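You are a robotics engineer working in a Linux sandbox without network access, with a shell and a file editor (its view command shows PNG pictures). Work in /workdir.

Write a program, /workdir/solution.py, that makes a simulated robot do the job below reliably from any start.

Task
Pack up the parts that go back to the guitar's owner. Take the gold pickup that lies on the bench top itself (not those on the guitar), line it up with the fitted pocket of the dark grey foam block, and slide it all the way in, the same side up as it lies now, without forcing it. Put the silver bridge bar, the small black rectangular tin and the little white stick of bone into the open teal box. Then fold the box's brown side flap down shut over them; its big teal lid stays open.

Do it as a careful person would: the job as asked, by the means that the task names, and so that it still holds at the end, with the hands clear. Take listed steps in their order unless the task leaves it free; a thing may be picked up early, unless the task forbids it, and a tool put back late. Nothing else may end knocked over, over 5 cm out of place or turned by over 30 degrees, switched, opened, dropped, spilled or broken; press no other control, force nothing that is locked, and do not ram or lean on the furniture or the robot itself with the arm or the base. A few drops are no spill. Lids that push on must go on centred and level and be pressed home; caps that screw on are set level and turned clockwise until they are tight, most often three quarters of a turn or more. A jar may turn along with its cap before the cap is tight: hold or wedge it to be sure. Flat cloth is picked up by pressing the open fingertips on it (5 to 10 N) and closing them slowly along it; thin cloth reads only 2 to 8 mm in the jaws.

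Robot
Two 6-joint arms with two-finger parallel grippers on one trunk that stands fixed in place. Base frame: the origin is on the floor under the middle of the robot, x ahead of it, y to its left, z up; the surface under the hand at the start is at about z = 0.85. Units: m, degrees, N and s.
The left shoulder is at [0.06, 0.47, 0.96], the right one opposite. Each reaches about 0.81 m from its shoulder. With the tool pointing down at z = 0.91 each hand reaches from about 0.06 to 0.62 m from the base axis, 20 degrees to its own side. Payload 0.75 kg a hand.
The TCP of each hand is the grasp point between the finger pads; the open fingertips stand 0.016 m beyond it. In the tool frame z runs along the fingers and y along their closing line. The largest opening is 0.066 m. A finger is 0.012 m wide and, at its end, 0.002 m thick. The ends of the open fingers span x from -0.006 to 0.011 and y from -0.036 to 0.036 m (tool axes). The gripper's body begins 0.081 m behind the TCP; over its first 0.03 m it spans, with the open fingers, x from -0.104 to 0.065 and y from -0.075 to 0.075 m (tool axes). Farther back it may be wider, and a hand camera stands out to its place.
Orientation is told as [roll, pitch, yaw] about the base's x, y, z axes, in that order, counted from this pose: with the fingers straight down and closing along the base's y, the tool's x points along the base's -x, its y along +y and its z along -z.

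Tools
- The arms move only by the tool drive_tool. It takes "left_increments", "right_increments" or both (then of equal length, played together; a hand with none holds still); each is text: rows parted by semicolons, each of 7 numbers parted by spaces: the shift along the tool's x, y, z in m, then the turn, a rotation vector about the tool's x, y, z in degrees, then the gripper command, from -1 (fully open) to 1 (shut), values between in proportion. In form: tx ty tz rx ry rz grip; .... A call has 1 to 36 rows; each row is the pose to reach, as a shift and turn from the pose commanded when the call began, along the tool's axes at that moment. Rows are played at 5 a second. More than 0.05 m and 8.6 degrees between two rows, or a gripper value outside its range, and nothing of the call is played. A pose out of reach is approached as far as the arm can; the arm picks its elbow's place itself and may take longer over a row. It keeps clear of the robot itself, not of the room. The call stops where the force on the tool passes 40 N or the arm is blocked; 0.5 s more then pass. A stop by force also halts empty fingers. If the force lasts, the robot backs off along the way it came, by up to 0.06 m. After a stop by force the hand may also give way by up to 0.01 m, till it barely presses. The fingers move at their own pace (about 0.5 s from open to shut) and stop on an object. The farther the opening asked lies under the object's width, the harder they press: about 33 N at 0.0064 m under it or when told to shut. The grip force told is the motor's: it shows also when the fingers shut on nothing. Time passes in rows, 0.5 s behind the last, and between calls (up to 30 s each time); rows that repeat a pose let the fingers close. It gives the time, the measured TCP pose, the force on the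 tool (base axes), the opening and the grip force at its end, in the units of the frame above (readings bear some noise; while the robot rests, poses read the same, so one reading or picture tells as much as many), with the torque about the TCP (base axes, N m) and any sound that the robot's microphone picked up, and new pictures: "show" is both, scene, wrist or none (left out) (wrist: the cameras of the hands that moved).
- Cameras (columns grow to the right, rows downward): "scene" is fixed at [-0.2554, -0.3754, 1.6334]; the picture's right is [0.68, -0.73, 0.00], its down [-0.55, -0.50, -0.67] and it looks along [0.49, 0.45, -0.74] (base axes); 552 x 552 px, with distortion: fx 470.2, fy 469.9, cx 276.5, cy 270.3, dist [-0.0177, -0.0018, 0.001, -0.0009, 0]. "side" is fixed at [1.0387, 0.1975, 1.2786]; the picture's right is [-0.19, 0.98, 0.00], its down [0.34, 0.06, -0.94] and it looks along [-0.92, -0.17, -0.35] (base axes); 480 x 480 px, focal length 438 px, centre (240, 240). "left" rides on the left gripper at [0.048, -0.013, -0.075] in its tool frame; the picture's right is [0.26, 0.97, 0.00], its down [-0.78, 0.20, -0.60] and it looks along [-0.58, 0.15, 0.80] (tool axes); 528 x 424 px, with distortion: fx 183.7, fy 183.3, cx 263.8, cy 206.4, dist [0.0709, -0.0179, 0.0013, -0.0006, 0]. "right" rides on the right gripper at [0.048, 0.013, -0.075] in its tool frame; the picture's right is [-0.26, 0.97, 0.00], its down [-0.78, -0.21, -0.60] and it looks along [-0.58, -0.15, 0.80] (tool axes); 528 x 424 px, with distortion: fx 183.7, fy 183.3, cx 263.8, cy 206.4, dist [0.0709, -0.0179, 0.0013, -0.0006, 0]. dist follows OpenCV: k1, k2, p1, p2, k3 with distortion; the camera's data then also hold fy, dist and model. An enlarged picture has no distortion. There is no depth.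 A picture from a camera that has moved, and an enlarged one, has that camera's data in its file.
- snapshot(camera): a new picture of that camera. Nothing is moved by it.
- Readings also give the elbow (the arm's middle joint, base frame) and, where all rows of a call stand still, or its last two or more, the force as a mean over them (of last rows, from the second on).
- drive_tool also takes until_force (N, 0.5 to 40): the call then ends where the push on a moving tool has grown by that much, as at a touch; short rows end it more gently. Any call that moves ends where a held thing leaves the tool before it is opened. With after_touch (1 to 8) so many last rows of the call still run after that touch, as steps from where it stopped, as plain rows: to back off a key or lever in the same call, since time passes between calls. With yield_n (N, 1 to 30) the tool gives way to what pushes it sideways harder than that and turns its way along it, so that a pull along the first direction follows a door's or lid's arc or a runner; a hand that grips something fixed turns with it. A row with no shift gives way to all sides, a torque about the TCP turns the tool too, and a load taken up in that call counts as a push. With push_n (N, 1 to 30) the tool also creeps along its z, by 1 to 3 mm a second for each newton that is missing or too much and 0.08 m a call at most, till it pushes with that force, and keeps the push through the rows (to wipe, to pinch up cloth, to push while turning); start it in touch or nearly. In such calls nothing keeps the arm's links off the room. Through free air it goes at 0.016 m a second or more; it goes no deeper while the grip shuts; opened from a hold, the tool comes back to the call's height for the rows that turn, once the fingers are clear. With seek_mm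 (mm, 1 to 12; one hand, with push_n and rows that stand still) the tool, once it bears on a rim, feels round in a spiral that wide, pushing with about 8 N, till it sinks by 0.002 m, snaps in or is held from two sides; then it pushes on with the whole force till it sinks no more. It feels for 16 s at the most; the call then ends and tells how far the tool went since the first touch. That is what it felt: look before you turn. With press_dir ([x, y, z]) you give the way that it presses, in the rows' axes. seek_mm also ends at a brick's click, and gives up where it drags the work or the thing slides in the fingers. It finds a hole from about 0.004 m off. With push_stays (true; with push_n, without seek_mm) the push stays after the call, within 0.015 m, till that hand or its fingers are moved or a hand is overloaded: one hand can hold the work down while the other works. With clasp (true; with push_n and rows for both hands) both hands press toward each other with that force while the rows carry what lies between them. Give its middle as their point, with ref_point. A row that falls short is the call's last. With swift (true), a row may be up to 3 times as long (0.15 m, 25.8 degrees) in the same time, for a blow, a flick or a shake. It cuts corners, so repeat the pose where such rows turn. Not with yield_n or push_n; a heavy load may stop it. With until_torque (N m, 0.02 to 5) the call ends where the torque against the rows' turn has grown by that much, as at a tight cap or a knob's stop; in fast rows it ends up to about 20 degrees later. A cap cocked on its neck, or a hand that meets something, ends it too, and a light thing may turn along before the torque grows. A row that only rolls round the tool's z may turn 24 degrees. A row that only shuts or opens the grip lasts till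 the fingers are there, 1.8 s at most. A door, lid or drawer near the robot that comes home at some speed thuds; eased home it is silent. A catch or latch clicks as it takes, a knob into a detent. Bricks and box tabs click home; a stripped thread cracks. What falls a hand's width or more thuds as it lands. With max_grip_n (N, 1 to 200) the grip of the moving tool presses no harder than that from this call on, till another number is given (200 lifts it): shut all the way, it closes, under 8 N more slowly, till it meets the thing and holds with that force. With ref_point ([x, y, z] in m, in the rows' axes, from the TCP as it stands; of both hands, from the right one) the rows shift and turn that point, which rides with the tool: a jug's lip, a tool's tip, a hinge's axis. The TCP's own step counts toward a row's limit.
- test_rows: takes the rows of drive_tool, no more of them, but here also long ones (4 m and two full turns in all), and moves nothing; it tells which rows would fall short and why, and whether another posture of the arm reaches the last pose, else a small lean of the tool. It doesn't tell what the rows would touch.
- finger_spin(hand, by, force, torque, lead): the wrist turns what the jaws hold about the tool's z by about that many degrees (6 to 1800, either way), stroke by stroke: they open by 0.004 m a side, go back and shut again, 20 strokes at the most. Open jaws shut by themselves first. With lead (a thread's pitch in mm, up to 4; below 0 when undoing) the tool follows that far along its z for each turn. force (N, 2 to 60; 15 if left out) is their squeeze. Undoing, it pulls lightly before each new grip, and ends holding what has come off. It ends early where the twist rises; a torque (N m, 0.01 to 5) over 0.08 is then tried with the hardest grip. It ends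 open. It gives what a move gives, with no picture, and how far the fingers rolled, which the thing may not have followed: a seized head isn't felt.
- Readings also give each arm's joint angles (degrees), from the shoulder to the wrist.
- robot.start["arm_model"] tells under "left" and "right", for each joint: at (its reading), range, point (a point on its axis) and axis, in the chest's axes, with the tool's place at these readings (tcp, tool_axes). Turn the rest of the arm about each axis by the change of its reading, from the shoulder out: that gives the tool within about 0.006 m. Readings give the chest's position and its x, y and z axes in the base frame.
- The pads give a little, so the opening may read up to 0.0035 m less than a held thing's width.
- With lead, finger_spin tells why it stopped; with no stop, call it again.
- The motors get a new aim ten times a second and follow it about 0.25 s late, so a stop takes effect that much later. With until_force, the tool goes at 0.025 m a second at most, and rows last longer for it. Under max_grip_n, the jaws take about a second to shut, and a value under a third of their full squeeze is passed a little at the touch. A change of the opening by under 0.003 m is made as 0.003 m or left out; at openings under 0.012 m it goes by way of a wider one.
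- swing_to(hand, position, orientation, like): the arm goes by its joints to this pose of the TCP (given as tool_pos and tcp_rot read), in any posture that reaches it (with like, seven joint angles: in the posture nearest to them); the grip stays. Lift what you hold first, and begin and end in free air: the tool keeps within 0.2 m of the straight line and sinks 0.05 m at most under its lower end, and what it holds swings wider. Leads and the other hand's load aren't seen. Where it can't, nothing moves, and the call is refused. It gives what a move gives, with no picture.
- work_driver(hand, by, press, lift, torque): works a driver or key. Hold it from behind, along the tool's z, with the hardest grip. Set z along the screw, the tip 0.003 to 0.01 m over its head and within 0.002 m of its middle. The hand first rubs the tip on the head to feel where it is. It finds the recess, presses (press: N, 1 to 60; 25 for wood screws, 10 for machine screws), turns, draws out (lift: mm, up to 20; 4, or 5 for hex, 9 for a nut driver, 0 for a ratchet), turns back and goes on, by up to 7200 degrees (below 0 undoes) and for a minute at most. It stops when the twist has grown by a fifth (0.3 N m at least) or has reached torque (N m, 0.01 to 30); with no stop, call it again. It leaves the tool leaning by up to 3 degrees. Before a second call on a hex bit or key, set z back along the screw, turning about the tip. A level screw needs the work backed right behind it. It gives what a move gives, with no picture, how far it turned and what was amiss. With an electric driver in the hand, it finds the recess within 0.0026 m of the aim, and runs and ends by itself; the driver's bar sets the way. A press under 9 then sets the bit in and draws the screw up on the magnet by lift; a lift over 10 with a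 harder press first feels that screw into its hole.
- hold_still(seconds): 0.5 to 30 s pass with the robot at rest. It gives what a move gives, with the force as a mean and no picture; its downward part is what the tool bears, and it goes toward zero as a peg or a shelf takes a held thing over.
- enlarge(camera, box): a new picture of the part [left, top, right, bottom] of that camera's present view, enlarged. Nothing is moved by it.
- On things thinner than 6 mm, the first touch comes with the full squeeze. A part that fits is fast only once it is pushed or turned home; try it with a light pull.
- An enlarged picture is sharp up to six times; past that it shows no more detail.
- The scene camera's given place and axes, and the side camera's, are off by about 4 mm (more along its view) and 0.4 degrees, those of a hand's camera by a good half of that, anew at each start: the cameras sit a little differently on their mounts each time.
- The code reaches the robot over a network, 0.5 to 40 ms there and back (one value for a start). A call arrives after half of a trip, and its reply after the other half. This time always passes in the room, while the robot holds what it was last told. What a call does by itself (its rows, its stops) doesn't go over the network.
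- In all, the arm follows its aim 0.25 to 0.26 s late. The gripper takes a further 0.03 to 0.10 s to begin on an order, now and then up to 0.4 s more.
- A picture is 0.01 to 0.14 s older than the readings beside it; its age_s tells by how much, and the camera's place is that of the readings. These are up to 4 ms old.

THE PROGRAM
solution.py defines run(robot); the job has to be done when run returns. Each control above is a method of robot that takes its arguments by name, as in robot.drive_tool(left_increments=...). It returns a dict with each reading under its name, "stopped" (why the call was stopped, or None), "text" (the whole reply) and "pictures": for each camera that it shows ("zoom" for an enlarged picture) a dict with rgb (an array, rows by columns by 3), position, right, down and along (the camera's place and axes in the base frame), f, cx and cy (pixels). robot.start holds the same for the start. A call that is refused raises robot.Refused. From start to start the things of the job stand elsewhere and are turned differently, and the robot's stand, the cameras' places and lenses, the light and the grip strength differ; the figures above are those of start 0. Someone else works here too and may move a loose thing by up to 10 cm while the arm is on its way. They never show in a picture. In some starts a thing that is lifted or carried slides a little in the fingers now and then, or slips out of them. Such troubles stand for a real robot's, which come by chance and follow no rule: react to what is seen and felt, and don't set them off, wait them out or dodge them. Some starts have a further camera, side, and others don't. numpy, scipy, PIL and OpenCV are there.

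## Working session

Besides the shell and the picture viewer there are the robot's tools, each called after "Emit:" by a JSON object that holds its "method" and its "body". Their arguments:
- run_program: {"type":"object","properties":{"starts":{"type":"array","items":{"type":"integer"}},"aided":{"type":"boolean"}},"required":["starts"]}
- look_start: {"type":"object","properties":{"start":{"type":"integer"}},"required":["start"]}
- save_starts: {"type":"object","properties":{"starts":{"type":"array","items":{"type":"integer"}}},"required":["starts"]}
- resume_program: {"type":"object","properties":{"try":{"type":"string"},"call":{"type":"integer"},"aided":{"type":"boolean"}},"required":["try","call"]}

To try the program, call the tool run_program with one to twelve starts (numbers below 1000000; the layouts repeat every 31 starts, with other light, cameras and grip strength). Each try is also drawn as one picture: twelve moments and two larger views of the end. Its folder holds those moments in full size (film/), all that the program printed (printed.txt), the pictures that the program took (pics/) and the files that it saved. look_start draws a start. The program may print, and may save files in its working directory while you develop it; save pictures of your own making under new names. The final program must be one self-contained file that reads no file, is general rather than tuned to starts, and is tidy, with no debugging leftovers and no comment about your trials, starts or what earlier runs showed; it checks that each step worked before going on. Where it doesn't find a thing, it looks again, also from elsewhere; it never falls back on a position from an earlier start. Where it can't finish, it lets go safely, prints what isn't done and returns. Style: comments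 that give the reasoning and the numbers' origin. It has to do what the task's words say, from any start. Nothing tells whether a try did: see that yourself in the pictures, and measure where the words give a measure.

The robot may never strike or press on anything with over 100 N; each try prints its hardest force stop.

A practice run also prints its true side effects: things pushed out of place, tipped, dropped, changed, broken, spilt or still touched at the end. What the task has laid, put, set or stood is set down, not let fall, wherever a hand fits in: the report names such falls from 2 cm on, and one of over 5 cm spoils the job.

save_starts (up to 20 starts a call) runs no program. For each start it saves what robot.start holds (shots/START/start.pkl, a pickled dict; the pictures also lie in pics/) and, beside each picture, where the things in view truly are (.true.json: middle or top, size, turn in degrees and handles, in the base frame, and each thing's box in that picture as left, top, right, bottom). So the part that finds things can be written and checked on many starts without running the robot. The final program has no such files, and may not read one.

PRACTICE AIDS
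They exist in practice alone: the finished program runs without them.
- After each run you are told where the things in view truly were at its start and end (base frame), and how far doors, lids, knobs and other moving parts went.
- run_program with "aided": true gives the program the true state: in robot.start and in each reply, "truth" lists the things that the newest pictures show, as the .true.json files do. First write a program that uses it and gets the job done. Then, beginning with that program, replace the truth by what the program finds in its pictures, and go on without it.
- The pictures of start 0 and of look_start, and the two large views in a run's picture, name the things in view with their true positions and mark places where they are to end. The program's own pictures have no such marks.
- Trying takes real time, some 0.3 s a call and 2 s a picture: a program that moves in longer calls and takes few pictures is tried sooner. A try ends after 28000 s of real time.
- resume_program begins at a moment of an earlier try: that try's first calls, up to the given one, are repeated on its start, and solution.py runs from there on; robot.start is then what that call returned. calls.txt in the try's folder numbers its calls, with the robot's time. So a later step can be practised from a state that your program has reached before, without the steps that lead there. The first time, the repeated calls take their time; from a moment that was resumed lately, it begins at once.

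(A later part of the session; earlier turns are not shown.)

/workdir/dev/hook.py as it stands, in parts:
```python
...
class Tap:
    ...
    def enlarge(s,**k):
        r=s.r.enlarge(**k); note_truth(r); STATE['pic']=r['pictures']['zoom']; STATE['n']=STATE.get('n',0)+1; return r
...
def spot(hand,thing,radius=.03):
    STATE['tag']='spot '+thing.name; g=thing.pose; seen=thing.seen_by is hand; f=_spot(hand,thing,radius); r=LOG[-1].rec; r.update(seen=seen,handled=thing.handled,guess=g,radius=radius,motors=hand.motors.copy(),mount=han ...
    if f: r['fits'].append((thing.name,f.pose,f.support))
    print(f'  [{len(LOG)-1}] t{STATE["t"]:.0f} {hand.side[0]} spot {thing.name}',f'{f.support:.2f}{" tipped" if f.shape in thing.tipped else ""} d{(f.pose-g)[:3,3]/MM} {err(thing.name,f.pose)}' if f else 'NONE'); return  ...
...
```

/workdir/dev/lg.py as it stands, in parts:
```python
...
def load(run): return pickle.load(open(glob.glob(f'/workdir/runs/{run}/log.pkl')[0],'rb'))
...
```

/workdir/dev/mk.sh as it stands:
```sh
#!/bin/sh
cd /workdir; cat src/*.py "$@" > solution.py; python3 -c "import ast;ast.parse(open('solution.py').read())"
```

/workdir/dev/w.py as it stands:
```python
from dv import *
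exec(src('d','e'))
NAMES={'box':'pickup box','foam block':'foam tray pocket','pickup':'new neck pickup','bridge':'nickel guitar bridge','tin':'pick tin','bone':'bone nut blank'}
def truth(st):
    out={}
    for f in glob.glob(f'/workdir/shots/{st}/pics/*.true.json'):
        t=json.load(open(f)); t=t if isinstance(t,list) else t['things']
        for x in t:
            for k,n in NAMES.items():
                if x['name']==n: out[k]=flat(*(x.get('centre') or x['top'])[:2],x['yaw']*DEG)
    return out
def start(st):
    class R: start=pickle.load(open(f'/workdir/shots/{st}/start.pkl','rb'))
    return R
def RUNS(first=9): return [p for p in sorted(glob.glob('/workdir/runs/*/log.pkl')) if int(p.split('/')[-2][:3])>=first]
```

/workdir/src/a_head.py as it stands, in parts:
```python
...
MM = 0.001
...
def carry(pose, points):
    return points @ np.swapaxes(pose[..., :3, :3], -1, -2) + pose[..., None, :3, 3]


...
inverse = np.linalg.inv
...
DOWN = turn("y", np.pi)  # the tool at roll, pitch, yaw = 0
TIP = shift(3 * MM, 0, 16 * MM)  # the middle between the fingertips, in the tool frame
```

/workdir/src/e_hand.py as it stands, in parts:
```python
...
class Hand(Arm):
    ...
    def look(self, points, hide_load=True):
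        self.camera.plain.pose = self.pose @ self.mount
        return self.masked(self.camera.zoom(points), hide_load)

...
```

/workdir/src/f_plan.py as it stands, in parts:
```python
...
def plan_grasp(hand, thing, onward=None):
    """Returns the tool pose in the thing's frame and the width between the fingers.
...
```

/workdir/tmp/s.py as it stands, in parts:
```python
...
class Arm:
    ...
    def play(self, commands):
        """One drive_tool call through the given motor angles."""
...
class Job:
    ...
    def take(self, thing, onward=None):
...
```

```bash
cd /workdir && cat src/d_things.py src/f_plan.py; cat dev/hook.py; cat dev/mkres.py
```

```text
# ----------------------------------------------------------------------------
# The things, in mm, measured in enlarged pictures. Each has its origin on the
# bench under its middle, x along its length.
# ----------------------------------------------------------------------------

def rectangle(length, width, z, x=0.0, corner=0.0):
    """Level outline, with its corners cut off by corner."""
    a, b, c = length / 2, width / 2, corner
    half = np.array([(a, c - b), (a, b - c), (a - c, b), (c - a, b)] if c else [(a, -b), (a, b)])
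    return np.array([(x + u, v, z) for u, v in (*half, *-half)])


def walls(foot, top, paint):
    return [([foot[i - 1], foot[i], top[i], top[i - 1]], paint) for i in range(len(top))]


def block(top, paint):
    """The faces of a solid that reaches from the outline top down to the bench."""
    return [(top, paint)] + walls(np.multiply(top, (1, 1, 0)), top, paint)


def in_metres(frame):
    return np.c_[frame[:, :3], frame[:, 3] * (MM, MM, MM, 1)]


def slab(x, y, z, frame=np.eye(4)):
    """An obstacle that spans these ranges of the frame: its pose and its half sizes."""
    spans = np.array([x, y, z]) * MM
    return in_metres(frame) @ shift(*spans.mean(1)), np.ptp(spans, axis=1) / 2


class Thing:
    """grain: the step of a search for it. half_turn: it looks the same turned by 180 degrees.
    tipped: its shapes when it lies on a side.
    """

    def __init__(self, name, shape, size, grain, zone, solids=None, half_turn=True, tipped=()):
        self.name, self.zone, self.grain = name, np.array(zone), grain * MM
        self.shape, self.upright, self.tipped = shape, shape, tipped
        self.upright_size = np.array(size) * MM
        length, width, height = size
        self.small = height < 15
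        self.distance = (60 + 0.8 * length) * MM  # from the hand, for a close look
        self.solids = solids or [slab((-length / 2, length / 2), (-width / 2, width / 2), (0, height))]
        period = np.pi if half_turn else 2 * np.pi
        self.yaws = np.linspace(0, period, int(period * length / 2.5 / grain), endpoint=False)
        self.pose = None  # not found yet, or in a hand
        self.seen_by = None  # the hand whose camera gave the pose
        self.handled = False  # once it has been in a hand it may lie any way up
        self.fallen = False

    @property
    def size(self):
        return self.upright_size[[0, 2, 1]] if self.shape in self.tipped else self.upright_size

    def shapes(self):
        return [self.upright, *self.tipped] if self.handled and self.tipped else [self.shape]

    def marks(self):
        """Two points on its top that a camera should have in sight."""
        return carry(self.pose, self.size * [(-0.3, 0, 1), (0.3, 0, 1)])

    def outline(self, border=0.0):
        """Points that frame the thing for a picture."""
        return np.vstack([carry(self.pose, self.shape.points[::4]) + border * np.array(d)
                          for d in ((1, 0, 0), (-1, 0, 0), (0, 1, 0), (0, -1, 0))])


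# The box's flap hinges on its -x wall and its lid on its +y wall.
BOX_RIM, BOX_FLOOR = 56.5, 3.0
FLAP_HINGE = shift(-64.7, 0, 57)
FLAP = np.array([(-1.5, -63, 0.8), (61.7, -54.3, 0.8), (61.7, 51.9, 0.8), (-1.5, 62.5, 0.8)])
FLAP_OPEN = 126 * DEG
LID = shift(0, 66.9, 58) @ turn("z", -90 * DEG) @ turn("y", -118.2 * DEG)


def box_shape(flap_angle):
    rim = rectangle(130.2, 133.4, BOX_RIM)
    flap = carry(FLAP_HINGE @ turn("y", -flap_angle) @ shift(z=np.array([0, -0.3])), FLAP)
    lid = carry(LID, rectangle(138.7, 130, 1.9, x=66.35))
    tuck = carry(LID, np.array([(135.7, -62, 0), (135.7, 62, 0), (135.7, 62, -18), (135.7, -62, -18)]))
    lining = [(63.8, -65, BOX_FLOOR), (63.8, 65, BOX_FLOOR), (63.8, 65, 56.8), (63.8, -65, 56.8)]
    stripe = [(-65.1, -66.9, 0), (65.1, -66.9, 0), (65.1, -66.9, 7.1), (-65.1, -66.9, 7.1)]
    return Shape([*walls(rim * (1, 1, 0), rim, TEAL), (flap[0], TEAL), (flap[1], BROWN), (lid, TEAL),
                  (lining, BROWN), (stripe, BROWN)], [(rim * (1, 1, 0), TEAL), (tuck, TEAL)], spacing=3)


def box_solids(flap_angle):
    sides = [slab((-65, 65), (s * 64, s * 67), (0, 57)) for s in (1, -1)]
    sides += [slab((s * 62, s * 65), (-67, 67), (0, 57)) for s in (1, -1)]
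    return [*sides, slab((0, 136), (-65, 65), (-1, 2), LID), slab((133, 136), (-62, 62), (-19, 0), LID),
            slab((0, 62), (-62, 62), (-1, 1), FLAP_HINGE @ turn("y", -flap_angle))]


# The foam's origin is under the middle of its pocket.
FOAM_TOP, POCKET_FLOOR, POCKET = 24.6, 4.0, (71.6, 38.6)
FOAM_OUTLINE = [(-55.88, 59.49), (48.04, 65.89), (53.85, -58.8), (-45.62, -58.43)]
PICKUP_BODY, SPINE_WIDTH = (70.0, 37.2, 17.4), 17.0


def foam_shape():
    pocket = [(rectangle(*POCKET, FOAM_TOP + 0.02), ANY), (rectangle(86.6, 13.9, FOAM_TOP + 0.01), ANY)]
    return Shape(block([(x, y, FOAM_TOP) for x, y in FOAM_OUTLINE], DARK) + pocket, spacing=1.8)


def pickup_shape():
    """It lies face down: two feet and the coiled cable stand up from its back."""
    top, cable = rectangle(70, 37.56, 17.4, corner=1.5), rectangle(72, 24, 25, corner=8)
    faces = [(top, GOLD), *walls(rectangle(69.8, 36.5, 0.5, corner=1.5), top, GOLD),
             *((rectangle(8.9, 12.2, 28.8, x), GOLD) for x in (-38, 38))]
    return Shape(faces, [(cable, GOLD), *walls(rectangle(68, 24, 17.4, corner=8), cable, GOLD)])


def bridge_shape():
    """A low bar with round ends and a post hole in each; its saddles stand inside the outline."""
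    holes = [(rectangle(4.4, 4.4, 10.05, x, corner=1.3), BLACK) for x in (-37.2, 37.2)]
    return Shape(block(rectangle(83, 12, 10, corner=3.5), SILVER) + holes, spacing=1.6)


def tipped_bridge_shape(side):
    """On its flank, with its six saddles sticking out toward that side."""
    saddles = [(rectangle(7.9, 3.8, 9, x) + (0, 5.1 * side, 0), SILVER) for x in np.linspace(-25.5, 25.5, 6)]
    return Shape(block(rectangle(82.5, 10.2, 11.5) - (0, 1.9 * side, 0), SILVER) + saddles, spacing=1.6)


def tin_shape():
    """Its lid overhangs a little."""
    top = rectangle(44.4, 31, 10)
    return Shape([(top, BLACK), *walls(rectangle(43.4, 29.6, 0), top, BLACK)], spacing=1.8)


def flap_shape(angle):
    """The flap's three free edges, in the frame of its hinge. Over the shady inside, its back looks light."""
    back, hinge = LIGHT if angle < 60 * DEG else TEAL, rectangle(20, 130, 0.8, x=-11.5)
    return Shape([(FLAP, back), (FLAP - (0, 0, 0.3), BROWN)], [(hinge, back), (hinge - (0, 0, 0.3), BROWN)], 2)


def make_things(edge):
    """A zone holds the ranges of x and y in which a thing is looked for first."""
    free = (edge - 0.01, edge + 0.29)  # from the bench's edge up to the guitar and its mat
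    right = (free, (-0.5, -0.02))
    return (Thing("box", box_shape(FLAP_OPEN), (130, 134, BOX_RIM), 7, (free, (-0.25, 0.15)),
                  box_solids(FLAP_OPEN), half_turn=False),
            Thing("foam block", foam_shape(), (108, 126, FOAM_TOP), 5, (free, (-0.03, 0.37)),
                  [slab((-55, 53), (-59, 65), (0, FOAM_TOP))], half_turn=False),
            Thing("pickup", pickup_shape(), (85, 37.2, 29), 4, (free, (0.15, 0.55))),
            Thing("bridge", bridge_shape(), (84, 12, 14), 3, right,
                  tipped=[tipped_bridge_shape(side) for side in (1, -1)]),
            Thing("tin", tin_shape(), (44, 30, 10), 3, right),
            Thing("bone", Shape(block(rectangle(43, 5, 8), LIGHT), spacing=1.5), (43, 5, 8), 2, right,
                  tipped=[Shape(block(rectangle(43, 7.7, 5), LIGHT), spacing=1.8)]))


# ----------------------------------------------------------------------------
# Choosing how to take, seat, set down and fold. Each plan weighs many tool
# paths and gives back the one that leans least and has room and reach.
# ----------------------------------------------------------------------------

FINGER_ROOM = 12 * MM  # the fingers open this much wider than the thing
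RELEASE = 7 * MM  # and this much to let go of it
LIFT = 38 * MM  # a first lift, which keeps a part below the overhang of lid and flap
# Where each part is to lie in the box (x, y, yaw; x toward the wall farthest from the arm).
# Apart, they leave room for the fingers.
SLOTS = {"bridge": (0.05, 0, np.pi / 2), "tin": (-0.008, -0.032, 0), "bone": (-0.008, 0.016, 0)}
HOVER = np.array([75, 50, 25, 12, 0]) * MM  # heights of an approach, along the tool


def plan_grasp(hand, thing, onward=None):
    """Returns the tool pose in the thing's frame and the width between the fingers.

    onward(hold) adds the cost of what is to be done with the thing, held that way.
    """
    length, width, top = thing.size
    if thing.small:
        along, spin, pitch, roll, spine = grid(np.arange(-3, 4) * length / 8, (0, 180, 90, 270),
                                               np.arange(-48, 49, 12), np.arange(-30, 31, 10), [False])
        height, highest = 1.5 * MM, 0.75 * top
    else:
        # The fingers cannot enter the pocket, so they leave the pickup's lowest 9 mm free.
        # Where the foam shields its flanks, the spine on its back can still be pinched.
        along, spin, pitch, roll, spine = grid([0], (0, 180), np.arange(-30, 31, 10), [0], (False, True))
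        height, highest = np.where(spine, 21, 9) * MM, 23.5 * MM
    endwise = spin % 180 == 90
    widths = np.select([endwise, spine], [length, SPINE_WIDTH * MM], width)
    pitch, roll = pitch * DEG, roll * DEG
    height = height + 6 * MM * np.abs(np.sin(pitch)) + (widths / 2 + 2 * MM) * np.abs(np.sin(roll))
    grasps = (shift(along, 0, height) @ turn("z", spin * DEG) @ turn("y", pitch) @ turn("x", roll)
              @ DOWN @ inverse(TIP))
    costs = np.abs(pitch) + 3 * np.abs(roll) + 2.5 * np.abs(along) / length + 0.7 * endwise + 3 * spine
    costs[(widths + FINGER_ROOM > WIDE_OPEN) | (endwise & (along != 0)) | (height > highest)] = np.inf

    def extra_cost(index, q):
        soft = [hand.things[1]] if spine[index] else []  # beside the spine a fingertip may dent the foam
        cost = crowding(hand.clearance(q, widths[index] + FINGER_ROOM, ignore=[thing, *soft]))
        return cost + onward(inverse(grasps[index])) if onward and cost < np.inf else cost

    best, _ = hand.choose(thing.pose @ grasps[:, None] @ shift(z=-HOVER), costs, extra_cost,
                          f"take the {thing.name}")
    return grasps[best], widths[best]


def plan_pressing(hand, thing):
    """The tool pose that sets the shut fingertips on the thing's top."""
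    leans = np.arange(-60, 61, 12) * DEG
    along, lean_x, lean_y, spin = grid((0, -0.3, 0.3), leans, leans, np.arange(0, 360, 30) * DEG)
    presses = (thing.pose @ shift(along * thing.size[0], 0, thing.size[2])
               @ turn("x", lean_x) @ turn("y", lean_y) @ turn("z", spin) @ DOWN @ inverse(TIP))
    best, _ = hand.choose(presses[:, None] @ shift(z=-HOVER[1:]), np.hypot(lean_x, lean_y) + np.abs(along),
                          lambda _, q: crowding(hand.clearance(q, 0, ignore=[thing])), f"touch the {thing.name}")
    return presses[best]


def plan_dragging(hand, thing, press):
    """Tool poses from press on that slide a hemmed-in thing toward open bench."""
    way, far = grid(np.arange(0, 360, 20) * DEG, (0.025, 0.05))
    steps = far[:, None] * np.linspace(0, 1, 4)
    slides = shift(np.cos(way)[:, None] * steps, np.sin(way)[:, None] * steps)
    outlines = carry(slides @ thing.pose, thing.upright.points[::8])
    gaps = np.array([[hand.gap(points, 0, [thing], wary=False) for points in slide] for slide in outlines])
    # What counts is the room above where it ends, up to the height of the hand's body.
    columns = (slides[:, -1] @ thing.pose)[:, None, :3, 3] + np.outer((0.01, 0.05, 0.09, 0.13), (0, 0, 1))
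    costs = -20 * np.array([min(hand.gap(column, 0, [thing], wary=False), 0.1) for column in columns])
    near, far = thing.zone[0] + (0.03, 0)
    x = outlines[:, -1, :, 0]
    costs[(gaps[:, 1:].min(1) <= 0) | (x.min(1) < near) | (x.max(1) > far)] = np.inf
    best, _ = hand.choose(slides @ press, costs, lambda _, q: crowding(hand.clearance(q, 0, ignore=[thing])),
                          f"drag the {thing.name} out")
    return slides[best] @ press


def seating_poses(corner):
    """The pickup's way into the pocket, in the foam's frame; corner is a pair of signs.

    It has only 0.8 mm of play a side, less than the arm can aim. So it is tipped
    until one corner hangs 9 mm under its neighbours, that corner is dipped in short
    of the pocket's corner, and the pickup is levelled while it leans on those two
    walls, which square it up. The light block slides away from any push, so the
    push has to go on all the while, faster than the arm strays (up to 3 mm).
    """
    # Inward from the pocket's corner and above the rim (mm), share of the tilt.
    inward, above, tilt = np.array([(4.3, 22, 1), (4.3, 6, 1), (4.3, -6, 1), (-1.5, -6, 0.87), (-4.5, -6.5, 0.5),
                                    (-6, -7, 0), (-5.7, -7.5, 0)]).T
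    sx, sy = corner
    return (shift(sx * (POCKET[0] / 2 - inward) * MM, sy * (POCKET[1] / 2 - inward) * MM, (FOAM_TOP + above) * MM)
            @ turn("y", sx * tilt * 7.5 * DEG) @ turn("x", -sy * tilt * 14 * DEG)
            @ shift(-sx * PICKUP_BODY[0] / 2 * MM, -sy * PICKUP_BODY[1] / 2 * MM))


def plan_seating(hand, foam, hold):
    """Returns the pickup's poses in the foam's frame, and what they cost."""
    ways = np.array([seating_poses(corner) @ turn("z", spin)
                     for corner in zip(*grid((1, -1), (1, -1))) for spin in (0, np.pi)])
    paths = foam.pose @ ways @ inverse(hold)

    def extra_cost(_, q):
        return crowding(hand.clearance(q, PICKUP_BODY[1] * MM + FINGER_ROOM, ignore=[foam]))

    best, q = hand.choose(paths, 0.3 * np.arccos(-paths[:, 0, 2, 2]), extra_cost, "seat the pickup")
    return ways[best], extra_cost(best, q)


def plan_placing(hand, box):
    """Tool poses in the box's frame that lower the load to the floor, as near its slot as may be.

    The fingers widen upward, so near a wall the hand has to lean away from it.
    """
    far = np.round(yaw_of(inverse(box.pose) @ hand.heading(box.pose[:3, 3])) / (90 * DEG)) * 90 * DEG
    slot = turn("z", far) @ flat(*SLOTS[hand.load.name])
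    places, leans = np.arange(-44, 45, 8) * MM, np.arange(-24, 25, 8) * DEG
    x, y, yaw, lean_x, lean_y = grid(places, places, np.arange(0, 360, 30) * DEG, leans, leans)
    parts = shift(x, y) @ turn("x", lean_x) @ turn("y", lean_y) @ turn("z", yaw)
    corners = carry(parts, np.transpose(grid((-0.5, 0.5), (-0.5, 0.5), [0])) * hand.load.size)
    tools = parts @ inverse(hand.hold)
    tips = carry(tools, finger_balls(hand.width + RELEASE)[:8, :3])
    drop = -np.minimum(corners[..., 2].min(1), tips[..., 2].min(1) - MM)  # of its middle, once let go
    askew = hand.load.size[0] / 2 * np.abs(np.sin(yaw - yaw_of(slot)))  # how far its ends stray
    costs = 20 * (np.hypot(x - slot[0, 3], y - slot[1, 3]) + askew) + 25 * drop + 0.3 * np.hypot(lean_x, lean_y)
    # The load stays 5 mm from the walls, and the fingers cross the rim well inside it.
    fits = ((np.abs(corners[..., :2]).max((1, 2)) < 57 * MM) & (drop < 12 * MM)
            & (np.abs((tools @ shift(z=-0.04))[:, :2, 3]).max(1) < 36 * MM))
    paths = shift(z=np.array([72, 50, 32, 16, BOX_FLOOR]) * MM + drop[fits, None]) @ tools[fits, None]
    packed = [thing for thing in hand.things if thing.small]

    def extra_cost(_, q):  # at worst a fingertip may brush a part that lies in the box already
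        if hand.clearance(q, hand.width + RELEASE, ignore=packed) <= 0:
            return np.inf
        return min(crowding(hand.clearance(q, hand.width + RELEASE)), 2)

    best, _ = hand.choose(box.pose @ paths, costs[fits], extra_cost, f"set the {hand.load.name} down")
    return paths[best]


def fingertip_arc(start):
    """The shut fingertips' way from behind the flap to its closed place: x, z from the hinge.

    Up to upright the flap's edge rides on the side of the fingers, which rise a
    little faster than it does, so that they lift it and do not shove the light
    box. From there the tips press on its back, 48 mm from the hinge, and they aim
    8 mm past shut, which presses the flap home with about 8 N.
    """
    angle = np.linspace(start, 0, 13)
    raised = np.clip((angle - 90 * DEG) / (36 * DEG), 0, 1)
    radius = np.interp(angle, [80 * DEG, 90 * DEG], [48, 61.7])
    drop = np.interp(angle, [80 * DEG, 90 * DEG], [0, 12]) + 6 * raised
    arc = np.c_[radius * np.cos(angle) - 9 * np.sin(angle), radius * np.sin(angle) - drop]
    behind = arc[0] + (-10 * np.sin(start), 8 * max(np.cos(start), 0))
    return np.vstack([behind + (0, 35), behind + (0, 12), behind, arc, arc[-1] - (0, 8)])


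def plan_folding(hands, box, start):
    """Which hand is to fold the flap down from the angle start, and its tool poses in the box's frame."""
    y, spin, out, side = grid((-20, -35, 0), np.arange(0, 360, 30) * DEG, np.arange(0, 41, 10) * DEG,
                              np.arange(-20, 21, 10) * DEG)
    x, z = (fingertip_arc(start) + FLAP_HINGE[[0, 2], 3]).T
    solids, seen_by, plans = box.solids, box.seen_by, []
    for hand, change in zip(hands, (0, 0.3)):  # changing hands has to be worth it
        heading = turn("z", -yaw_of(box.pose)) @ hand.heading(box.pose[:3, 3])
        turns = heading @ turn("y", -out) @ turn("x", side) @ heading.T @ turn("z", spin) @ DOWN
        paths = shift(x * MM, y[:, None] * MM, z * MM) @ turns[:, None] @ inverse(TIP)
        # The fingers' backs slope, and so does a hand that leans over the flap: both would bear down on it.
        costs = (np.hypot(out, side) + 0.4 * np.abs(np.sin(spin)) + 3 * np.maximum(-turns[:, 0, 2], 0)
                 + 0.004 * np.abs(y + 20))
        box.solids, box.seen_by = solids[:-1], hand  # the flap itself is to be touched
        try:
            best, q = hand.choose(box.pose @ paths, costs, lambda _, q: crowding(hand.clearance(q, 0)), "fold")
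            plans.append((change + costs[best] + crowding(hand.clearance(q, 0)), hand, paths[best]))
        except Trouble:
            continue
        finally:
            box.solids, box.seen_by = solids, seen_by
    if not plans:
        raise Trouble("neither hand has room to fold the flap")
    return min(plans, key=lambda plan: plan[0])[1:]


# ---- dev hooks
import pickle, traceback, time
np.set_printoptions(suppress=True, linewidth=200, precision=1)
NAMES={'box':'pickup box','foam block':'foam tray pocket','pickup':'new neck pickup','bridge':'nickel guitar bridge','tin':'pick tin','bone':'bone nut blank'}
LOG=[]; TRUTH={}; RAW={}; STATE={'tag':'','t':0}
def note_truth(r):
    for x in r.get('truth') or []:
        if x['name'] in('box flap','box lid','pick tin lid'):
            if abs(RAW.get(x['name'],x['now'])-x['now'])>1: print('   truth',x['name'],x['now'])
            RAW[x['name']]=x['now']
        if x['name']=='new neck pickup': RAW['pu']=(x['foot_top_z'],x['tilt'])
        if x['name']=='foam tray pocket': RAW['fz']=(x.get('top') or x.get('centre'))[2]
        for k,n in NAMES.items():
            if x['name']==n:
                T=flat(*(x.get('centre') or x['top'])[:2],x['yaw']*DEG)
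                if k in TRUTH and np.linalg.norm((T-TRUTH[k])[:2,3])>.0025: print('   truth moved',k,(T-TRUTH[k])[:2,3]/MM,'yaw',round((yaw_of(T)-yaw_of(TRUTH[k]))/DEG),x.get('foot_top_z'),x.get('tilt'))
                TRUTH[k]=T
class Tap:
    def __init__(s,robot): s.Refused=robot.Refused; s.r=robot; s.start=robot.start; note_truth(robot.start)
    def enlarge(s,**k):
        r=s.r.enlarge(**k); note_truth(r); STATE['pic']=r['pictures']['zoom']; STATE['n']=STATE.get('n',0)+1; return r
    def drive_tool(s,**k):
        r=s.r.drive_tool(**k); STATE['t']=r['time']; STATE['last']=r
        if r['stopped']: print('   STOPPED',r['stopped'])
        return r
    def __getattr__(s,n): return getattr(s.r,n)
_zoom=Camera.zoom
def zoom(self,points):
    v=_zoom(self,points); p=STATE['pic']
    v.rec=dict(tag=STATE['tag'],cam=self.name,jpg=cv2.imencode('.png',p['rgb'])[1],f=p['f'],cx=p['cx'],cy=p['cy'],pose=v.pose.copy(),truth=dict(TRUTH),fits=[],free=None,t=STATE['t']); LOG.append(v)
    if len(LOG)>4: LOG[-5].image=None
    return v
Camera.zoom=zoom
def dump():
    for v in LOG: v.rec['free']=np.packbits(v.free)
    pickle.dump(MOVES,open('moves.pkl','wb')); LOG[0].rec['edge']=STATE['edge']
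    pickle.dump([v.rec for v in LOG],open('log.pkl','wb'))
def err(name,pose):
    if name not in TRUTH: return ''
    d=as_step(inverse(TRUTH[name])@pose); y=d[5]/DEG
    if name not in('box','foam block'): y=(yaw_of(pose)-yaw_of(TRUTH[name]))/DEG; y=(y+90)%180-90
    return f'err {(pose-TRUTH[name])[:3,3]/MM} yaw {y:.1f}'
_spot=spot
def spot(hand,thing,radius=.03):
    STATE['tag']='spot '+thing.name; g=thing.pose; seen=thing.seen_by is hand; f=_spot(hand,thing,radius); r=LOG[-1].rec; r.update(seen=seen,handled=thing.handled,guess=g,radius=radius,motors=hand.motors.copy(),mount=hand.mount.copy(),offset=hand.offset.copy(),width=hand.width,calibrated=hand.calibrated,load=hand.load and hand.load.name)
    if f: r['fits'].append((thing.name,f.pose,f.support))
    print(f'  [{len(LOG)-1}] t{STATE["t"]:.0f} {hand.side[0]} spot {thing.name}',f'{f.support:.2f}{" tipped" if f.shape in thing.tipped else ""} d{(f.pose-g)[:3,3]/MM} {err(thing.name,f.pose)}' if f else 'NONE'); return f
def wrap(cls,name,after):
    f=getattr(cls,name)
    def g(self,*a,**k):
        STATE['tag']=name; r=f(self,*a,**k); after(self,r,*a,**k); return r
    setattr(cls,name,g)
wrap(Hand,'sight_fingers',lambda s,r:print('  fingers',s.side,r.pose[:3,3]/MM,round(r.support,2)))
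wrap(Arm,'calibrate',lambda s,r:print('  calib',r[0]/DEG,'worst %.1f'%r[2]))
_sl=sight_load
def sight_load(hand):
    STATE['tag']='load'; g=hand.pose@hand.hold
    try: p=_sl(hand)
    finally: LOG[-1].rec.update(held=g,tool=hand.pose)
    rel=inverse(hand.things[1].pose)@p; s=[f.support for f in FITS[-20:] if f.pose is p][0]; LOG[-1].rec['fits'].append(('pickup',p,s))
    e=Rotation.from_matrix(rel[:3,:3]).as_euler('xyz',degrees=True); h=inverse(TIP@DOWN)@hand.hold
    print(f'  [{len(LOG)-1}] load {s:.2f} hold',h[:3,3]/MM,Rotation.from_matrix(h[:3,:3]).as_euler('xyz',degrees=True),'in foam',rel[:3,3]/MM,e,RAW.get('pu'),RAW.get('fz')); return p
FITS=[]
wrap(Sighting,'__init__',lambda s,r,*a,**k:(FITS.append(s),FITS.__delitem__(slice(0,-40))))
_is=is_seated
def is_seated(hand,pickup,foam):
    STATE['tag']='seated'; r=_is(hand,pickup,foam); f=FITS[-1]; LOG[-1].rec['fits'].append(('pickup',f.pose,f.support)); LOG[-1].rec['foam']=foam
    print(f'  [{len(LOG)-1}] seated {r} {f.support:.2f} h {height_in_pocket(f.pose,foam)/MM:.1f}',RAW.get('pu')); return r
MOVES=[]
wrap(Arm,'play',lambda s,r,c:MOVES.append(dict(side=s.side,commands=np.array(c),motors=s.motors.copy(),slack=s.slack.copy(),droop=s.lags[:,0].copy(),band=s.lags[:,1].copy(),load=s.load and s.load.name,z=s.pose[2,3],F=STATE['last'][s.side+'_contact_force'],t=STATE['t'])))
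wrap(Arm,'touch_down',lambda s,r,q:print('  touch miss',s.miss(q)/MM,'F',STATE['last'][s.side+'_contact_force']))
wrap(Arm,'set_opening',lambda s,r,o:o or print(f'  grip {s.width/MM:.1f}'))
def after_follow(s,r,path,stride=0,free=True):
    if not free and stride!=.005: print('  contact move miss',s.miss(path[-1])/MM,'F',STATE['last'][s.side+'_contact_force'])
wrap(Arm,'follow',after_follow)

_sweep=sweep
def sweep(thing,things,zone,look,hand=None):
    STATE['tag']='sweep '+thing.name; p=_sweep(thing,things,zone,look,hand); r=LOG[-1].rec; r.update(handled=thing.handled,zone=zone,calibrated=hand and hand.calibrated)
    if p is not None: r['fits'].append((thing.name,p,0))
    print(f'  [{len(LOG)-1}] sweep {r["cam"]} {thing.name}',err(thing.name,p) if p is not None else 'NONE'); return p
_fa=flap_angle
def flap_angle(hand,box):
    STATE['tag']='flap'; g=box.pose
    try: a=_fa(hand,box); print(f'  [{len(LOG)-1}] flap',a and round(a/DEG,1),RAW.get('box flap'),'box',err('box',box.pose)); return a
    finally: LOG[-1].rec.update(guess=g,flap=RAW.get('box flap'))
_persist=Job.persist
def persist(self,step,*a,**k):
    print('==',step.__name__,[x.name for x in a if hasattr(x,'name')],'t',STATE['t'],'cpu %.0f'%time.process_time()); r=_persist(self,step,*a,**k)
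    if not r: print('== FAILED')
    return r
Job.persist=persist
def run(robot):
    job=Job(Tap(robot))
    STATE['edge']=job.box.zone[0,0]+.01
    try: print('UNDONE',job.run(),RAW,'t',STATE['t'])
    except Exception: traceback.print_exc(file=__import__('sys').stdout)
    finally: dump(); print((' '*70+'\n')*36)
# python3 dev/mkres.py run call 'python body' -> dev/res.py : carries the job's state into a resumed try
from w import *
import pickle,base64,zlib
run,call,body=sys.argv[1],int(sys.argv[2]),sys.argv[3]; st=int(run.split('start')[1])
if body[0]=='@': body=open(body[1:]).read().replace('\n','\n        ')
t=[float(l.split()[1]) for l in open(f'/workdir/runs/{run}/calls.txt') if l.split()[0]==str(call)][0]
S=start(st if glob.glob(f'/workdir/shots/{st}') else st%31).start; S={k:v for k,v in S.items() if k!='truth'}; S['pictures']={n:{**p,'rgb':np.zeros_like(p['rgb'])} for n,p in S['pictures'].items()}
L=pickle.load(open(f'/workdir/runs/{run}/log.pkl','rb')); edge=L[0]['edge']; L=[r for r in L if r['t']<=t+.05]; M=[m for m in pickle.load(open(f'/workdir/runs/{run}/moves.pkl','rb')) if m['t']<=t+.05]
H={s:dict(([r for r in L if 'offset' in r]+[r for r in L if r['cam']==s and 'offset' in r])[-1],m=[m for m in M if m['side']==s][-1]) for s in('left','right')}
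H={s:dict(mount=h['mount'],offset=h['offset'],m=h['m']) for s,h in H.items()}
P={f[0]:(f[1],r['cam']) for r in L for f in r['fits']}
blob=base64.b64encode(zlib.compress(pickle.dumps((S,H,P,edge)))).decode()
open('/workdir/dev/res.py','w').write(f'''
import base64,zlib
def run(robot):
    global bench_edge
    S,H,P,edge=pickle.loads(zlib.decompress(base64.b64decode("{blob}")))
    tap=Tap(robot); now=tap.start; tap.start=S; bench_edge=lambda v:edge; job=Job(tap); STATE['edge']=edge; STATE['last']=now
    for h in(job.left,job.right):
        k=H[h.side]; h.mount,h.offset,h.calibrated=k['mount'],k['offset'],True; h.note(now); h.command=k['m']['commands'][-1]; h.lags=np.c_[k['m']['droop'],k['m']['band']]; h.slack=k['m']['slack']; h.opening=h.width
    for t in job.things: t.pose=level(P[t.name][0]); t.seen_by=getattr(job,P[t.name][1],None)
    box,foam,pickup,bridge,tin,bone=job.things; left,right=job.left,job.right; job.hand=right
    try:
        {body}
        print('END',RAW,'t',STATE['t'])
    except Exception: traceback.print_exc(file=__import__('sys').stdout)
    finally: dump(); print('')
''')
```

```bash
cd /workdir && grep -n "tin lid" runs/*/printed.txt | head -40; echo; sed -n '/== pack \[.tin/,/== pack \[.bone/p' runs/033_start129/printed.txt | head -40; awk '$2>240 && $2<265' runs/033_start129/calls.txt | cut -c1-200; python3 - <<'E'
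import json,glob
f=sorted(glob.glob('/workdir/shots/0/**/*.true.json',recursive=True))[0]
for x in json.load(open(f)) if isinstance(json.load(open(f)),list) else json.load(open(f)).get('things',[]):
    if 'tin' in x['name']: print(x)
E
```

```text
runs/003_start2/printed.txt:2:[{'name': 'new neck pickup', 'centre': [0.313, 0.28, 0.865], 'size': [0.085, 0.037, 0.03], 'yaw': -53.0, 'tilt': 0, 'foot_top_z': [0.85, 0.879]}, {'name': 'foam tray pocket', 'top': [0.348, 0.118, 0.854], 'size': [0.072, 0.039], 'yaw': -127.0}, {'name': 'nickel guitar bridge', 'centre': [0.334, -0.249, 0.857], 'size': [0.084, 0.012, 0.014], 'yaw': -88.0, 'tilt': 0, 'foot_top_z': [0.85, 0.864]}, {'name': 'pickup box', 'top': [0.341, -0.05, 0.853], 'size': [0.112, 0.116], 'yaw': 90.0}, {'name': 'pick tin', 'centre': [0.489, -0.204, 0.854], 'size': [0.044, 0.03, 0.009], 'yaw': -25.0, 'tilt': 0, 'foot_top_z': [0.85, 0.859]}, {'name': 'bone nut blank', 'centre': [0.345, -0.325, 0.854], 'size': [0.043, 0.005, 0.008], 'yaw': 21.0, 'tilt': 0, 'foot_top_z': [0.85, 0.858]}, {'name': 'box flap', 'centre': [0.342, -0.133, 0.932], 'handles': [[0.344, -0.149, 0.954]], 'moves': 'turns', 'axis': [1.0, 0.0, 0.0], 'pivot': [0.408, -0.115, 0.907], 'now': 126.0, 'shut_open': [0.0, 170.0]}, {'name': 'box lid', 'centre': [0.239, -0.051, 0.974], 'handles': [[0.216, -0.051, 1.031]], 'moves': 'turns', 'axis': [0.0, -1.0, 0.0], 'pivot': [0.274, -0.05, 0.908], 'now': 118.2, 'shut_open': [0.0, 175.0]}, {'name': 'pickup box', 'centre': [0.341, -0.05, 0.878], 'size': [0.13, 0.134, 0.056], 'yaw': 90.0, 'tilt': 0, 'foot_top_z': [0.85, 0.906]}, {'name': 'foam tray', 'centre': [0.351, 0.117, 0.862], 'size': [0.111, 0.126, 0.025], 'yaw': -127.0, 'tilt': 0, 'foot_top_z': [0.85, 0.875]}, {'name': 'gold control knob', 'centre': [0.552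, -0.065, 0.857], 'size': [0.026, 0.026, 0.014], 'yaw': -90.0, 'tilt': 0, 'foot_top_z': [0.85, 0.864]}, {'name': 'gold control knob', 'centre': [0.548, 0.172, 0.857], 'size': [0.026, 0.026, 0.014], 'yaw': -90.0, 'tilt': 0, 'foot_top_z': [0.85, 0.864]}, {'name': 'pick tin lid', 'centre': [0.489, -0.205, 0.86], 'handles': [[0.482, -0.219, 0.86]], 'moves': 'turns', 'axis': [-0.91, 0.42, 0.0], 'pivot': [0.495, -0.19, 0.86], 'now': -0.0, 'shut_open': [0.0, 120.0]}, {'name': 'gold control knob', 'centre': [0.57, 0.21, 0.857], 'size': [0.026, 0.026, 0.014], 'yaw': -90.0, 'tilt': 0, 'foot_top_z': [0.85, 0.864]}, {'name': 'guitar pick', 'centre': [0.546, -0.25, 0.851], 'size': [0.027, 0.03, 0.001], 'yaw': -80.0, 'tilt': 0, 'foot_top_z': [0.85, 0.851]}, {'name': 'guitar pick', 'centre': [0.546, -0.321, 0.851], 'size': [0.027, 0.03, 0.001], 'yaw': 40.0, 'tilt': 0, 'foot_top_z': [0.85, 0.851]}]
runs/009_start2/printed.txt:34:{'pu': ([0.854, 0.884], 0), 'box flap': 126.0, 'box lid': 118.2, 'pick tin lid': -0.0}
runs/009_start2/printed.txt:101:{'pu': ([0.854, 0.884], 0), 'box flap': -0.0, 'box lid': 118.4, 'pick tin lid': -0.0}
runs/009_start8/printed.txt:20:{'pu': ([0.85, 0.879], 0), 'box flap': 126.0, 'box lid': 118.2, 'pick tin lid': -0.0}
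runs/009_start8/printed.txt:77:{'pu': ([0.85, 0.879], 0), 'box flap': 6.6, 'box lid': 118.3, 'pick tin lid': -0.0}
runs/010_start17/printed.txt:117:{'pu': ([0.854, 0.884], 0), 'box flap': -0.0, 'pick tin lid': -0.0, 'box lid': 118.3}
runs/010_start26/printed.txt:151:{'pu': ([0.854, 0.884], 0), 'box flap': -0.0, 'box lid': 118.3, 'pick tin lid': -0.0}
runs/010_start7/printed.txt:143:{'pu': ([0.854, 0.884], 0), 'box flap': -0.0, 'box lid': 118.5, 'pick tin lid': -0.0}
runs/010_start9/printed.txt:183:{'pu': ([0.854, 0.884], 0), 'box flap': -0.0, 'box lid': 118.3, 'pick tin lid': -0.0}
runs/011_start26/printed.txt:128:UNDONE ['the flap is not shut'] {'pu': ([0.854, 0.884], 0), 'box flap': 126.0, 'box lid': 118.2, 'pick tin lid': -0.0} t 356.8
runs/011_start3/printed.txt:256:UNDONE [] {'pu': ([0.854, 0.884], 0), 'box flap': -0.0, 'box lid': 118.4, 'pick tin lid': 0.4} t 548.5
runs/011_start4/printed.txt:150:UNDONE ['the bridge is not seen in the box', 'the flap is not shut'] {'pu': ([0.854, 0.884], 0), 'box flap': 126.0, 'box lid': 118.2, 'pick tin lid': 0.2} t 355.2
runs/011_start9/printed.txt:101:UNDONE [] {'pu': ([0.854, 0.884], 0), 'box flap': -0.0, 'box lid': 118.4, 'pick tin lid': -0.0} t 286.5
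runs/012_start15/printed.txt:133:UNDONE [] {'pu': ([0.854, 0.884], 0), 'box flap': -0.0, 'box lid': 118.3, 'pick tin lid': -0.0} t 328.7
runs/012_start21/printed.txt:141:UNDONE [] {'pu': ([0.854, 0.884], 0), 'box flap': -0.0, 'box lid': 118.3, 'pick tin lid': -0.0} t 313.7
runs/012_start3/printed.txt:134:UNDONE [] {'pu': ([0.854, 0.884], 0), 'box flap': -0.0, 'box lid': 118.4, 'pick tin lid': -0.0} t 308.1
runs/012_start4/printed.txt:137:UNDONE [] {'pu': ([0.854, 0.884], 0), 'box flap': -0.0, 'box lid': 118.7, 'pick tin lid': -0.0} t 327.8
runs/013_start0/printed.txt:135:UNDONE [] {'pu': ([0.854, 0.884], 0), 'box flap': -0.0, 'box lid': 118.4, 'pick tin lid': 0.1} t 322.1
runs/013_start1/printed.txt:137:UNDONE [] {'pu': ([0.854, 0.884], 0), 'box flap': -0.0, 'box lid': 116.6, 'pick tin lid': -0.0} t 306.6
runs/013_start12/printed.txt:138:UNDONE [] {'pu': ([0.854, 0.884], 0), 'box flap': -0.0, 'box lid': 118.4, 'pick tin lid': -0.0} t 332.8
runs/013_start14/printed.txt:141:UNDONE [] {'pu': ([0.854, 0.884], 0), 'box flap': -0.0, 'box lid': 118.6, 'pick tin lid': -0.0} t 301.3
runs/013_start5/printed.txt:107:   truth pick tin lid 2.1
runs/013_start5/printed.txt:140:UNDONE [] {'pu': ([0.854, 0.884], 0), 'box flap': -0.0, 'box lid': 118.6, 'pick tin lid': 1.3} t 286.3
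runs/013_start6/printed.txt:129:UNDONE [] {'pu': ([0.854, 0.884], 0), 'box flap': -0.0, 'box lid': 118.4, 'pick tin lid': -0.0} t 323.2
runs/014_start10/printed.txt:128:UNDONE [] {'pu': ([0.854, 0.884], 0), 'box flap': -0.0, 'box lid': 118.5, 'pick tin lid': -0.0} t 280.0
runs/014_start11/printed.txt:129:UNDONE [] {'pu': ([0.854, 0.884], 0), 'box flap': -0.0, 'box lid': 118.5, 'pick tin lid': -0.0} t 300.1
runs/014_start16/printed.txt:128:UNDONE [] {'pu': ([0.854, 0.884], 0), 'box flap': -0.0, 'pick tin lid': -0.0, 'box lid': 118.4} t 303.3
runs/014_start18/printed.txt:140:UNDONE [] {'pu': ([0.854, 0.884], 0), 'box flap': -0.0, 'box lid': 118.4, 'pick tin lid': -0.0} t 330.5
runs/014_start20/printed.txt:180:UNDONE ['the bridge is not seen in the box', 'the flap is not shut'] {'pu': ([0.854, 0.884], 0), 'box flap': 126.1, 'box lid': 118.2, 'pick tin lid': -0.0} t 420.9
runs/014_start23/printed.txt:129:UNDONE [] {'pu': ([0.854, 0.884], 0), 'box flap': -0.0, 'box lid': 118.3, 'pick tin lid': -0.0} t 298.5
runs/014_start24/printed.txt:132:UNDONE [] {'pu': ([0.854, 0.884], 0), 'box flap': -0.0, 'box lid': 118.5, 'pick tin lid': -0.0} t 300.2
runs/014_start27/printed.txt:214:UNDONE ['the bridge is not seen in the box', 'the tin is not seen in the box', 'the flap is not shut'] {'pu': ([0.854, 0.884], 0), 'box flap': 126.0, 'box lid': 118.2, 'pick tin lid': -0.0} t 480.5
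runs/014_start28/printed.txt:135:UNDONE [] {'pu': ([0.854, 0.884], 0), 'box flap': -0.0, 'box lid': 118.4, 'pick tin lid': -0.0} t 323.8
runs/014_start29/printed.txt:127:UNDONE [] {'pu': ([0.854, 0.884], 0), 'box flap': -0.0, 'box lid': 118.4, 'pick tin lid': -0.0} t 315.0
runs/014_start30/printed.txt:137:UNDONE [] {'pu': ([0.854, 0.884], 0), 'box flap': -0.0, 'box lid': 118.4, 'pick tin lid': -0.0} t 316.9
runs/015_start20/printed.txt:130:UNDONE [] {'pu': ([0.854, 0.884], 0), 'box flap': -0.0, 'box lid': 118.6, 'pick tin lid': -0.0} t 303.9
runs/015_start27/printed.txt:144:UNDONE [] {'pu': ([0.854, 0.884], 0), 'box flap': -0.0, 'box lid': 118.5, 'pick tin lid': -0.0} t 369.0
runs/016_start20/printed.txt:46:END {'pu': ([0.854, 0.884], 0), 'box flap': -0.0, 'pick tin lid': -0.0, 'box lid': 118.4} t 337.2
runs/017_start58/printed.txt:134:UNDONE [] {'pu': ([0.854, 0.884], 0), 'box flap': -0.0, 'pick tin lid': -0.0, 'box lid': 118.5} t 356.5
runs/017_start64/printed.txt:143:UNDONE [] {'pu': ([0.854, 0.884], 0), 'box flap': -0.0, 'box lid': 118.4, 'pick tin lid': -0.0} t 323.9

== pack ['tin'] t 237.6 cpu 34
  [56] t241 r spot tin 0.80 d[0.1 0.8 0.9] err [ 3.8 -2.7  0.9] yaw 0.3
  [57] t244 r spot tin 1.00 d[-0.7 -0.6 -0.2] err [ 3.1 -3.3 -0.2] yaw 0.2
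  [58] t247 r spot tin 1.00 d[-0.3  0.1  0.1] err [ 2.8 -3.2  0.1] yaw 0.3
  touch miss [-0.3 -0.1 -0.3] F [5.3, 2.2, 8.1]
  grip 30.0
   truth moved tin [-60.  98.] yaw 35 [0.921, 0.936] 12
   truth pick tin lid 5.4
  [59] t258 r spot box 0.74 d[-1.   0.4 -0.4] err [ 2.1 -3.5  1.5] yaw 0.9
  touch miss [-0.4  0.7 -0.2] F [2.5, 3.0, 5.4]
  [60] t268 r spot tin 1.00 d[ 1.5 -0.7 -1.4] err [ 5.2 -2.1  1.6] yaw 0.5
== pack ['bone'] t 267.6 cpu 36
== pack ['tin'] t 301.2 cpu 38
  [67] t301 r spot tin 1.00 d[ 1.3 -1.  -3.2] err [ 6.5 -3.  -0.2] yaw 0.4
== pack ['bone'] t 301.2 cpu 38
141 240.6 s drive_tool
142 240.7 s enlarge
143 242.6 s drive_tool
144 244.3 s drive_tool
145 244.4 s enlarge
146 246.6 s drive_tool
147 246.6 s enlarge
148 248.3 s drive_tool
149 250.0 s drive_tool
150 251.2 s drive_tool
151 253.1 s drive_tool
152 257.7 s drive_tool
153 257.7 s enlarge
154 260.6 s drive_tool
155 262.4 s drive_tool
156 263.9 s drive_tool
{'name': 'pick tin', 'centre': [0.375, -0.262, 0.854], 'size': [0.044, 0.03, 0.009], 'yaw': -57.0, 'tilt': 0, 'foot_top_z': [0.85, 0.859], 'box': [19, 114, 46, 147]}
{'name': 'pick tin lid', 'centre': [0.374, -0.262, 0.86], 'handles': [[0.362, -0.271, 0.86]], 'moves': 'turns', 'axis': [-0.54, 0.84, 0.0], 'pivot': [0.388, -0.254, 0.86], 'now': -0.0, 'shut_open': [0.0, 120.0], 'box': [-3, 115, 41, 147]}
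```

```bash
cd /workdir && for f in runs/0[12-9]*_start*/printed.txt runs/03*/printed.txt; do v=$(grep -E "^(UNDONE|END)" $f | grep -o "'pick tin lid': [-0-9.]*" | awk '{print $4}'); [ -n "$v" ] && echo "$v $f"; done | sort -u | sort -rn | head -14; echo; grep -l "truth pick tin lid" runs/*/printed.txt; sed -n '/== pack \[.tin/,/== pack \[.bone/p' runs/022_start105/printed.txt | head -20; awk '$2>230 && $2<255' runs/022_start105/calls.txt | cut -c1-200
```

```text
13.9 runs/022_start105/printed.txt
4.5 runs/033_start129/printed.txt
1.3 runs/013_start5/printed.txt
0.4 runs/022_start75/printed.txt
0.4 runs/011_start3/printed.txt
0.2 runs/011_start4/printed.txt
0.1 runs/033_start130/printed.txt
0.1 runs/029_start115/printed.txt
0.1 runs/013_start0/printed.txt
-0.0 runs/033_start132/printed.txt
-0.0 runs/033_start131/printed.txt
-0.0 runs/033_start128/printed.txt
-0.0 runs/033_start127/printed.txt
-0.0 runs/033_start126/printed.txt

runs/013_start5/printed.txt
runs/022_start105/printed.txt
runs/033_start129/printed.txt
== pack ['tin'] t 216.4 cpu 37
  [48] t226 r spot tin 0.94 d[-0.6 -0.6  1.8] err [ 4.6 -4.8  1.8] yaw -0.6
  [49] t234 r spot tin 1.00 d[1.3 0.1 2.1] err [ 6.  -4.8  2.1] yaw -0.7
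  [50] t236 r spot tin 1.00 d[-0.2 -0.6  2.3] err [ 5.7 -5.4  2.3] yaw -0.9
  touch miss [-0.5 -0.6 -1.7] F [-1.4, 1.3, 12.2]
  grip 30.6
   truth moved tin [-33. 147.] yaw -28 [0.92, 0.944] 17
   truth pick tin lid 13.2
  [51] t265 r spot box 0.90 d[1.  3.  0.4] err [10.  -7.9  2. ] yaw -1.1
  touch miss [-0.   0.2 -0.6] F [1.7, 3.6, 6.5]
  [52] t275 r spot tin 0.89 d[ 0.1  4.2 -0.4] err [ 8.2 -4.5  2.6] yaw -0.6
== pack ['bone'] t 274.7 cpu 44
== pack ['tin'] t 338.1 cpu 58
  [60] t338 r spot tin 0.99 d[-0.4 -0.   0.2] err [ 6.8 -4.5  3.2] yaw -1.0
== pack ['bone'] t 338.1 cpu 58
124 230.6 s drive_tool
125 233.9 s drive_tool
126 233.9 s enlarge
127 236.2 s drive_tool
128 236.2 s enlarge
129 237.6 s drive_tool
130 238.7 s drive_tool
131 239.9 s drive_tool
132 241.0 s drive_tool
133 242.1 s drive_tool
134 243.7 s drive_tool
135 244.8 s drive_tool
136 245.9 s drive_tool
137 247.7 s drive_tool
```

```bash
cd /workdir && cat > tmp/body.py <<'E'
hand=right
def peek(tag):
    hand.look(carry(hand.pose,np.array([[0.03,0.03,0.02],[-.03,-.03,0.02],[.03,-.03,0.02],[-.03,.03,0.02]])))
    r=tap.r.enlarge(camera='right',box=[100,100,420,400]); 
    for x in r['truth']:
        if x['name']=='pick tin': print('   ',tag,'tin',x['foot_top_z'],x['tilt'],x['yaw'])
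        if x['name']=='pick tin lid': print('   ',tag,'lid',x['now'],'pivot-centre',(np.array(x['pivot'])-x['centre'])/MM)
    print('    width',hand.width/MM, STATE['last']['right_grasp_force'])
spot(hand,tin)
grasp,width=plan_grasp(hand,tin)
g=grasp@TIP@inverse(DOWN); print('grasp',g[:3,3]/MM,Rotation.from_matrix(g[:3,:3]).as_euler('ZYX',degrees=True),width)
so=hand.set_opening
def so2(o):
    so(o)
    if o==0: peek('shut')
hand.set_opening=so2
job.take(tin); peek('lifted')
hand.play([hand.command]*15); peek('3s')
hand.play([hand.command]*30); peek('9s')
E
python3 dev/mkres.py 022_start105 124 @tmp/body.py && dev/mk.sh dev/hook.py dev/res.py
```

```text
(no output)
```

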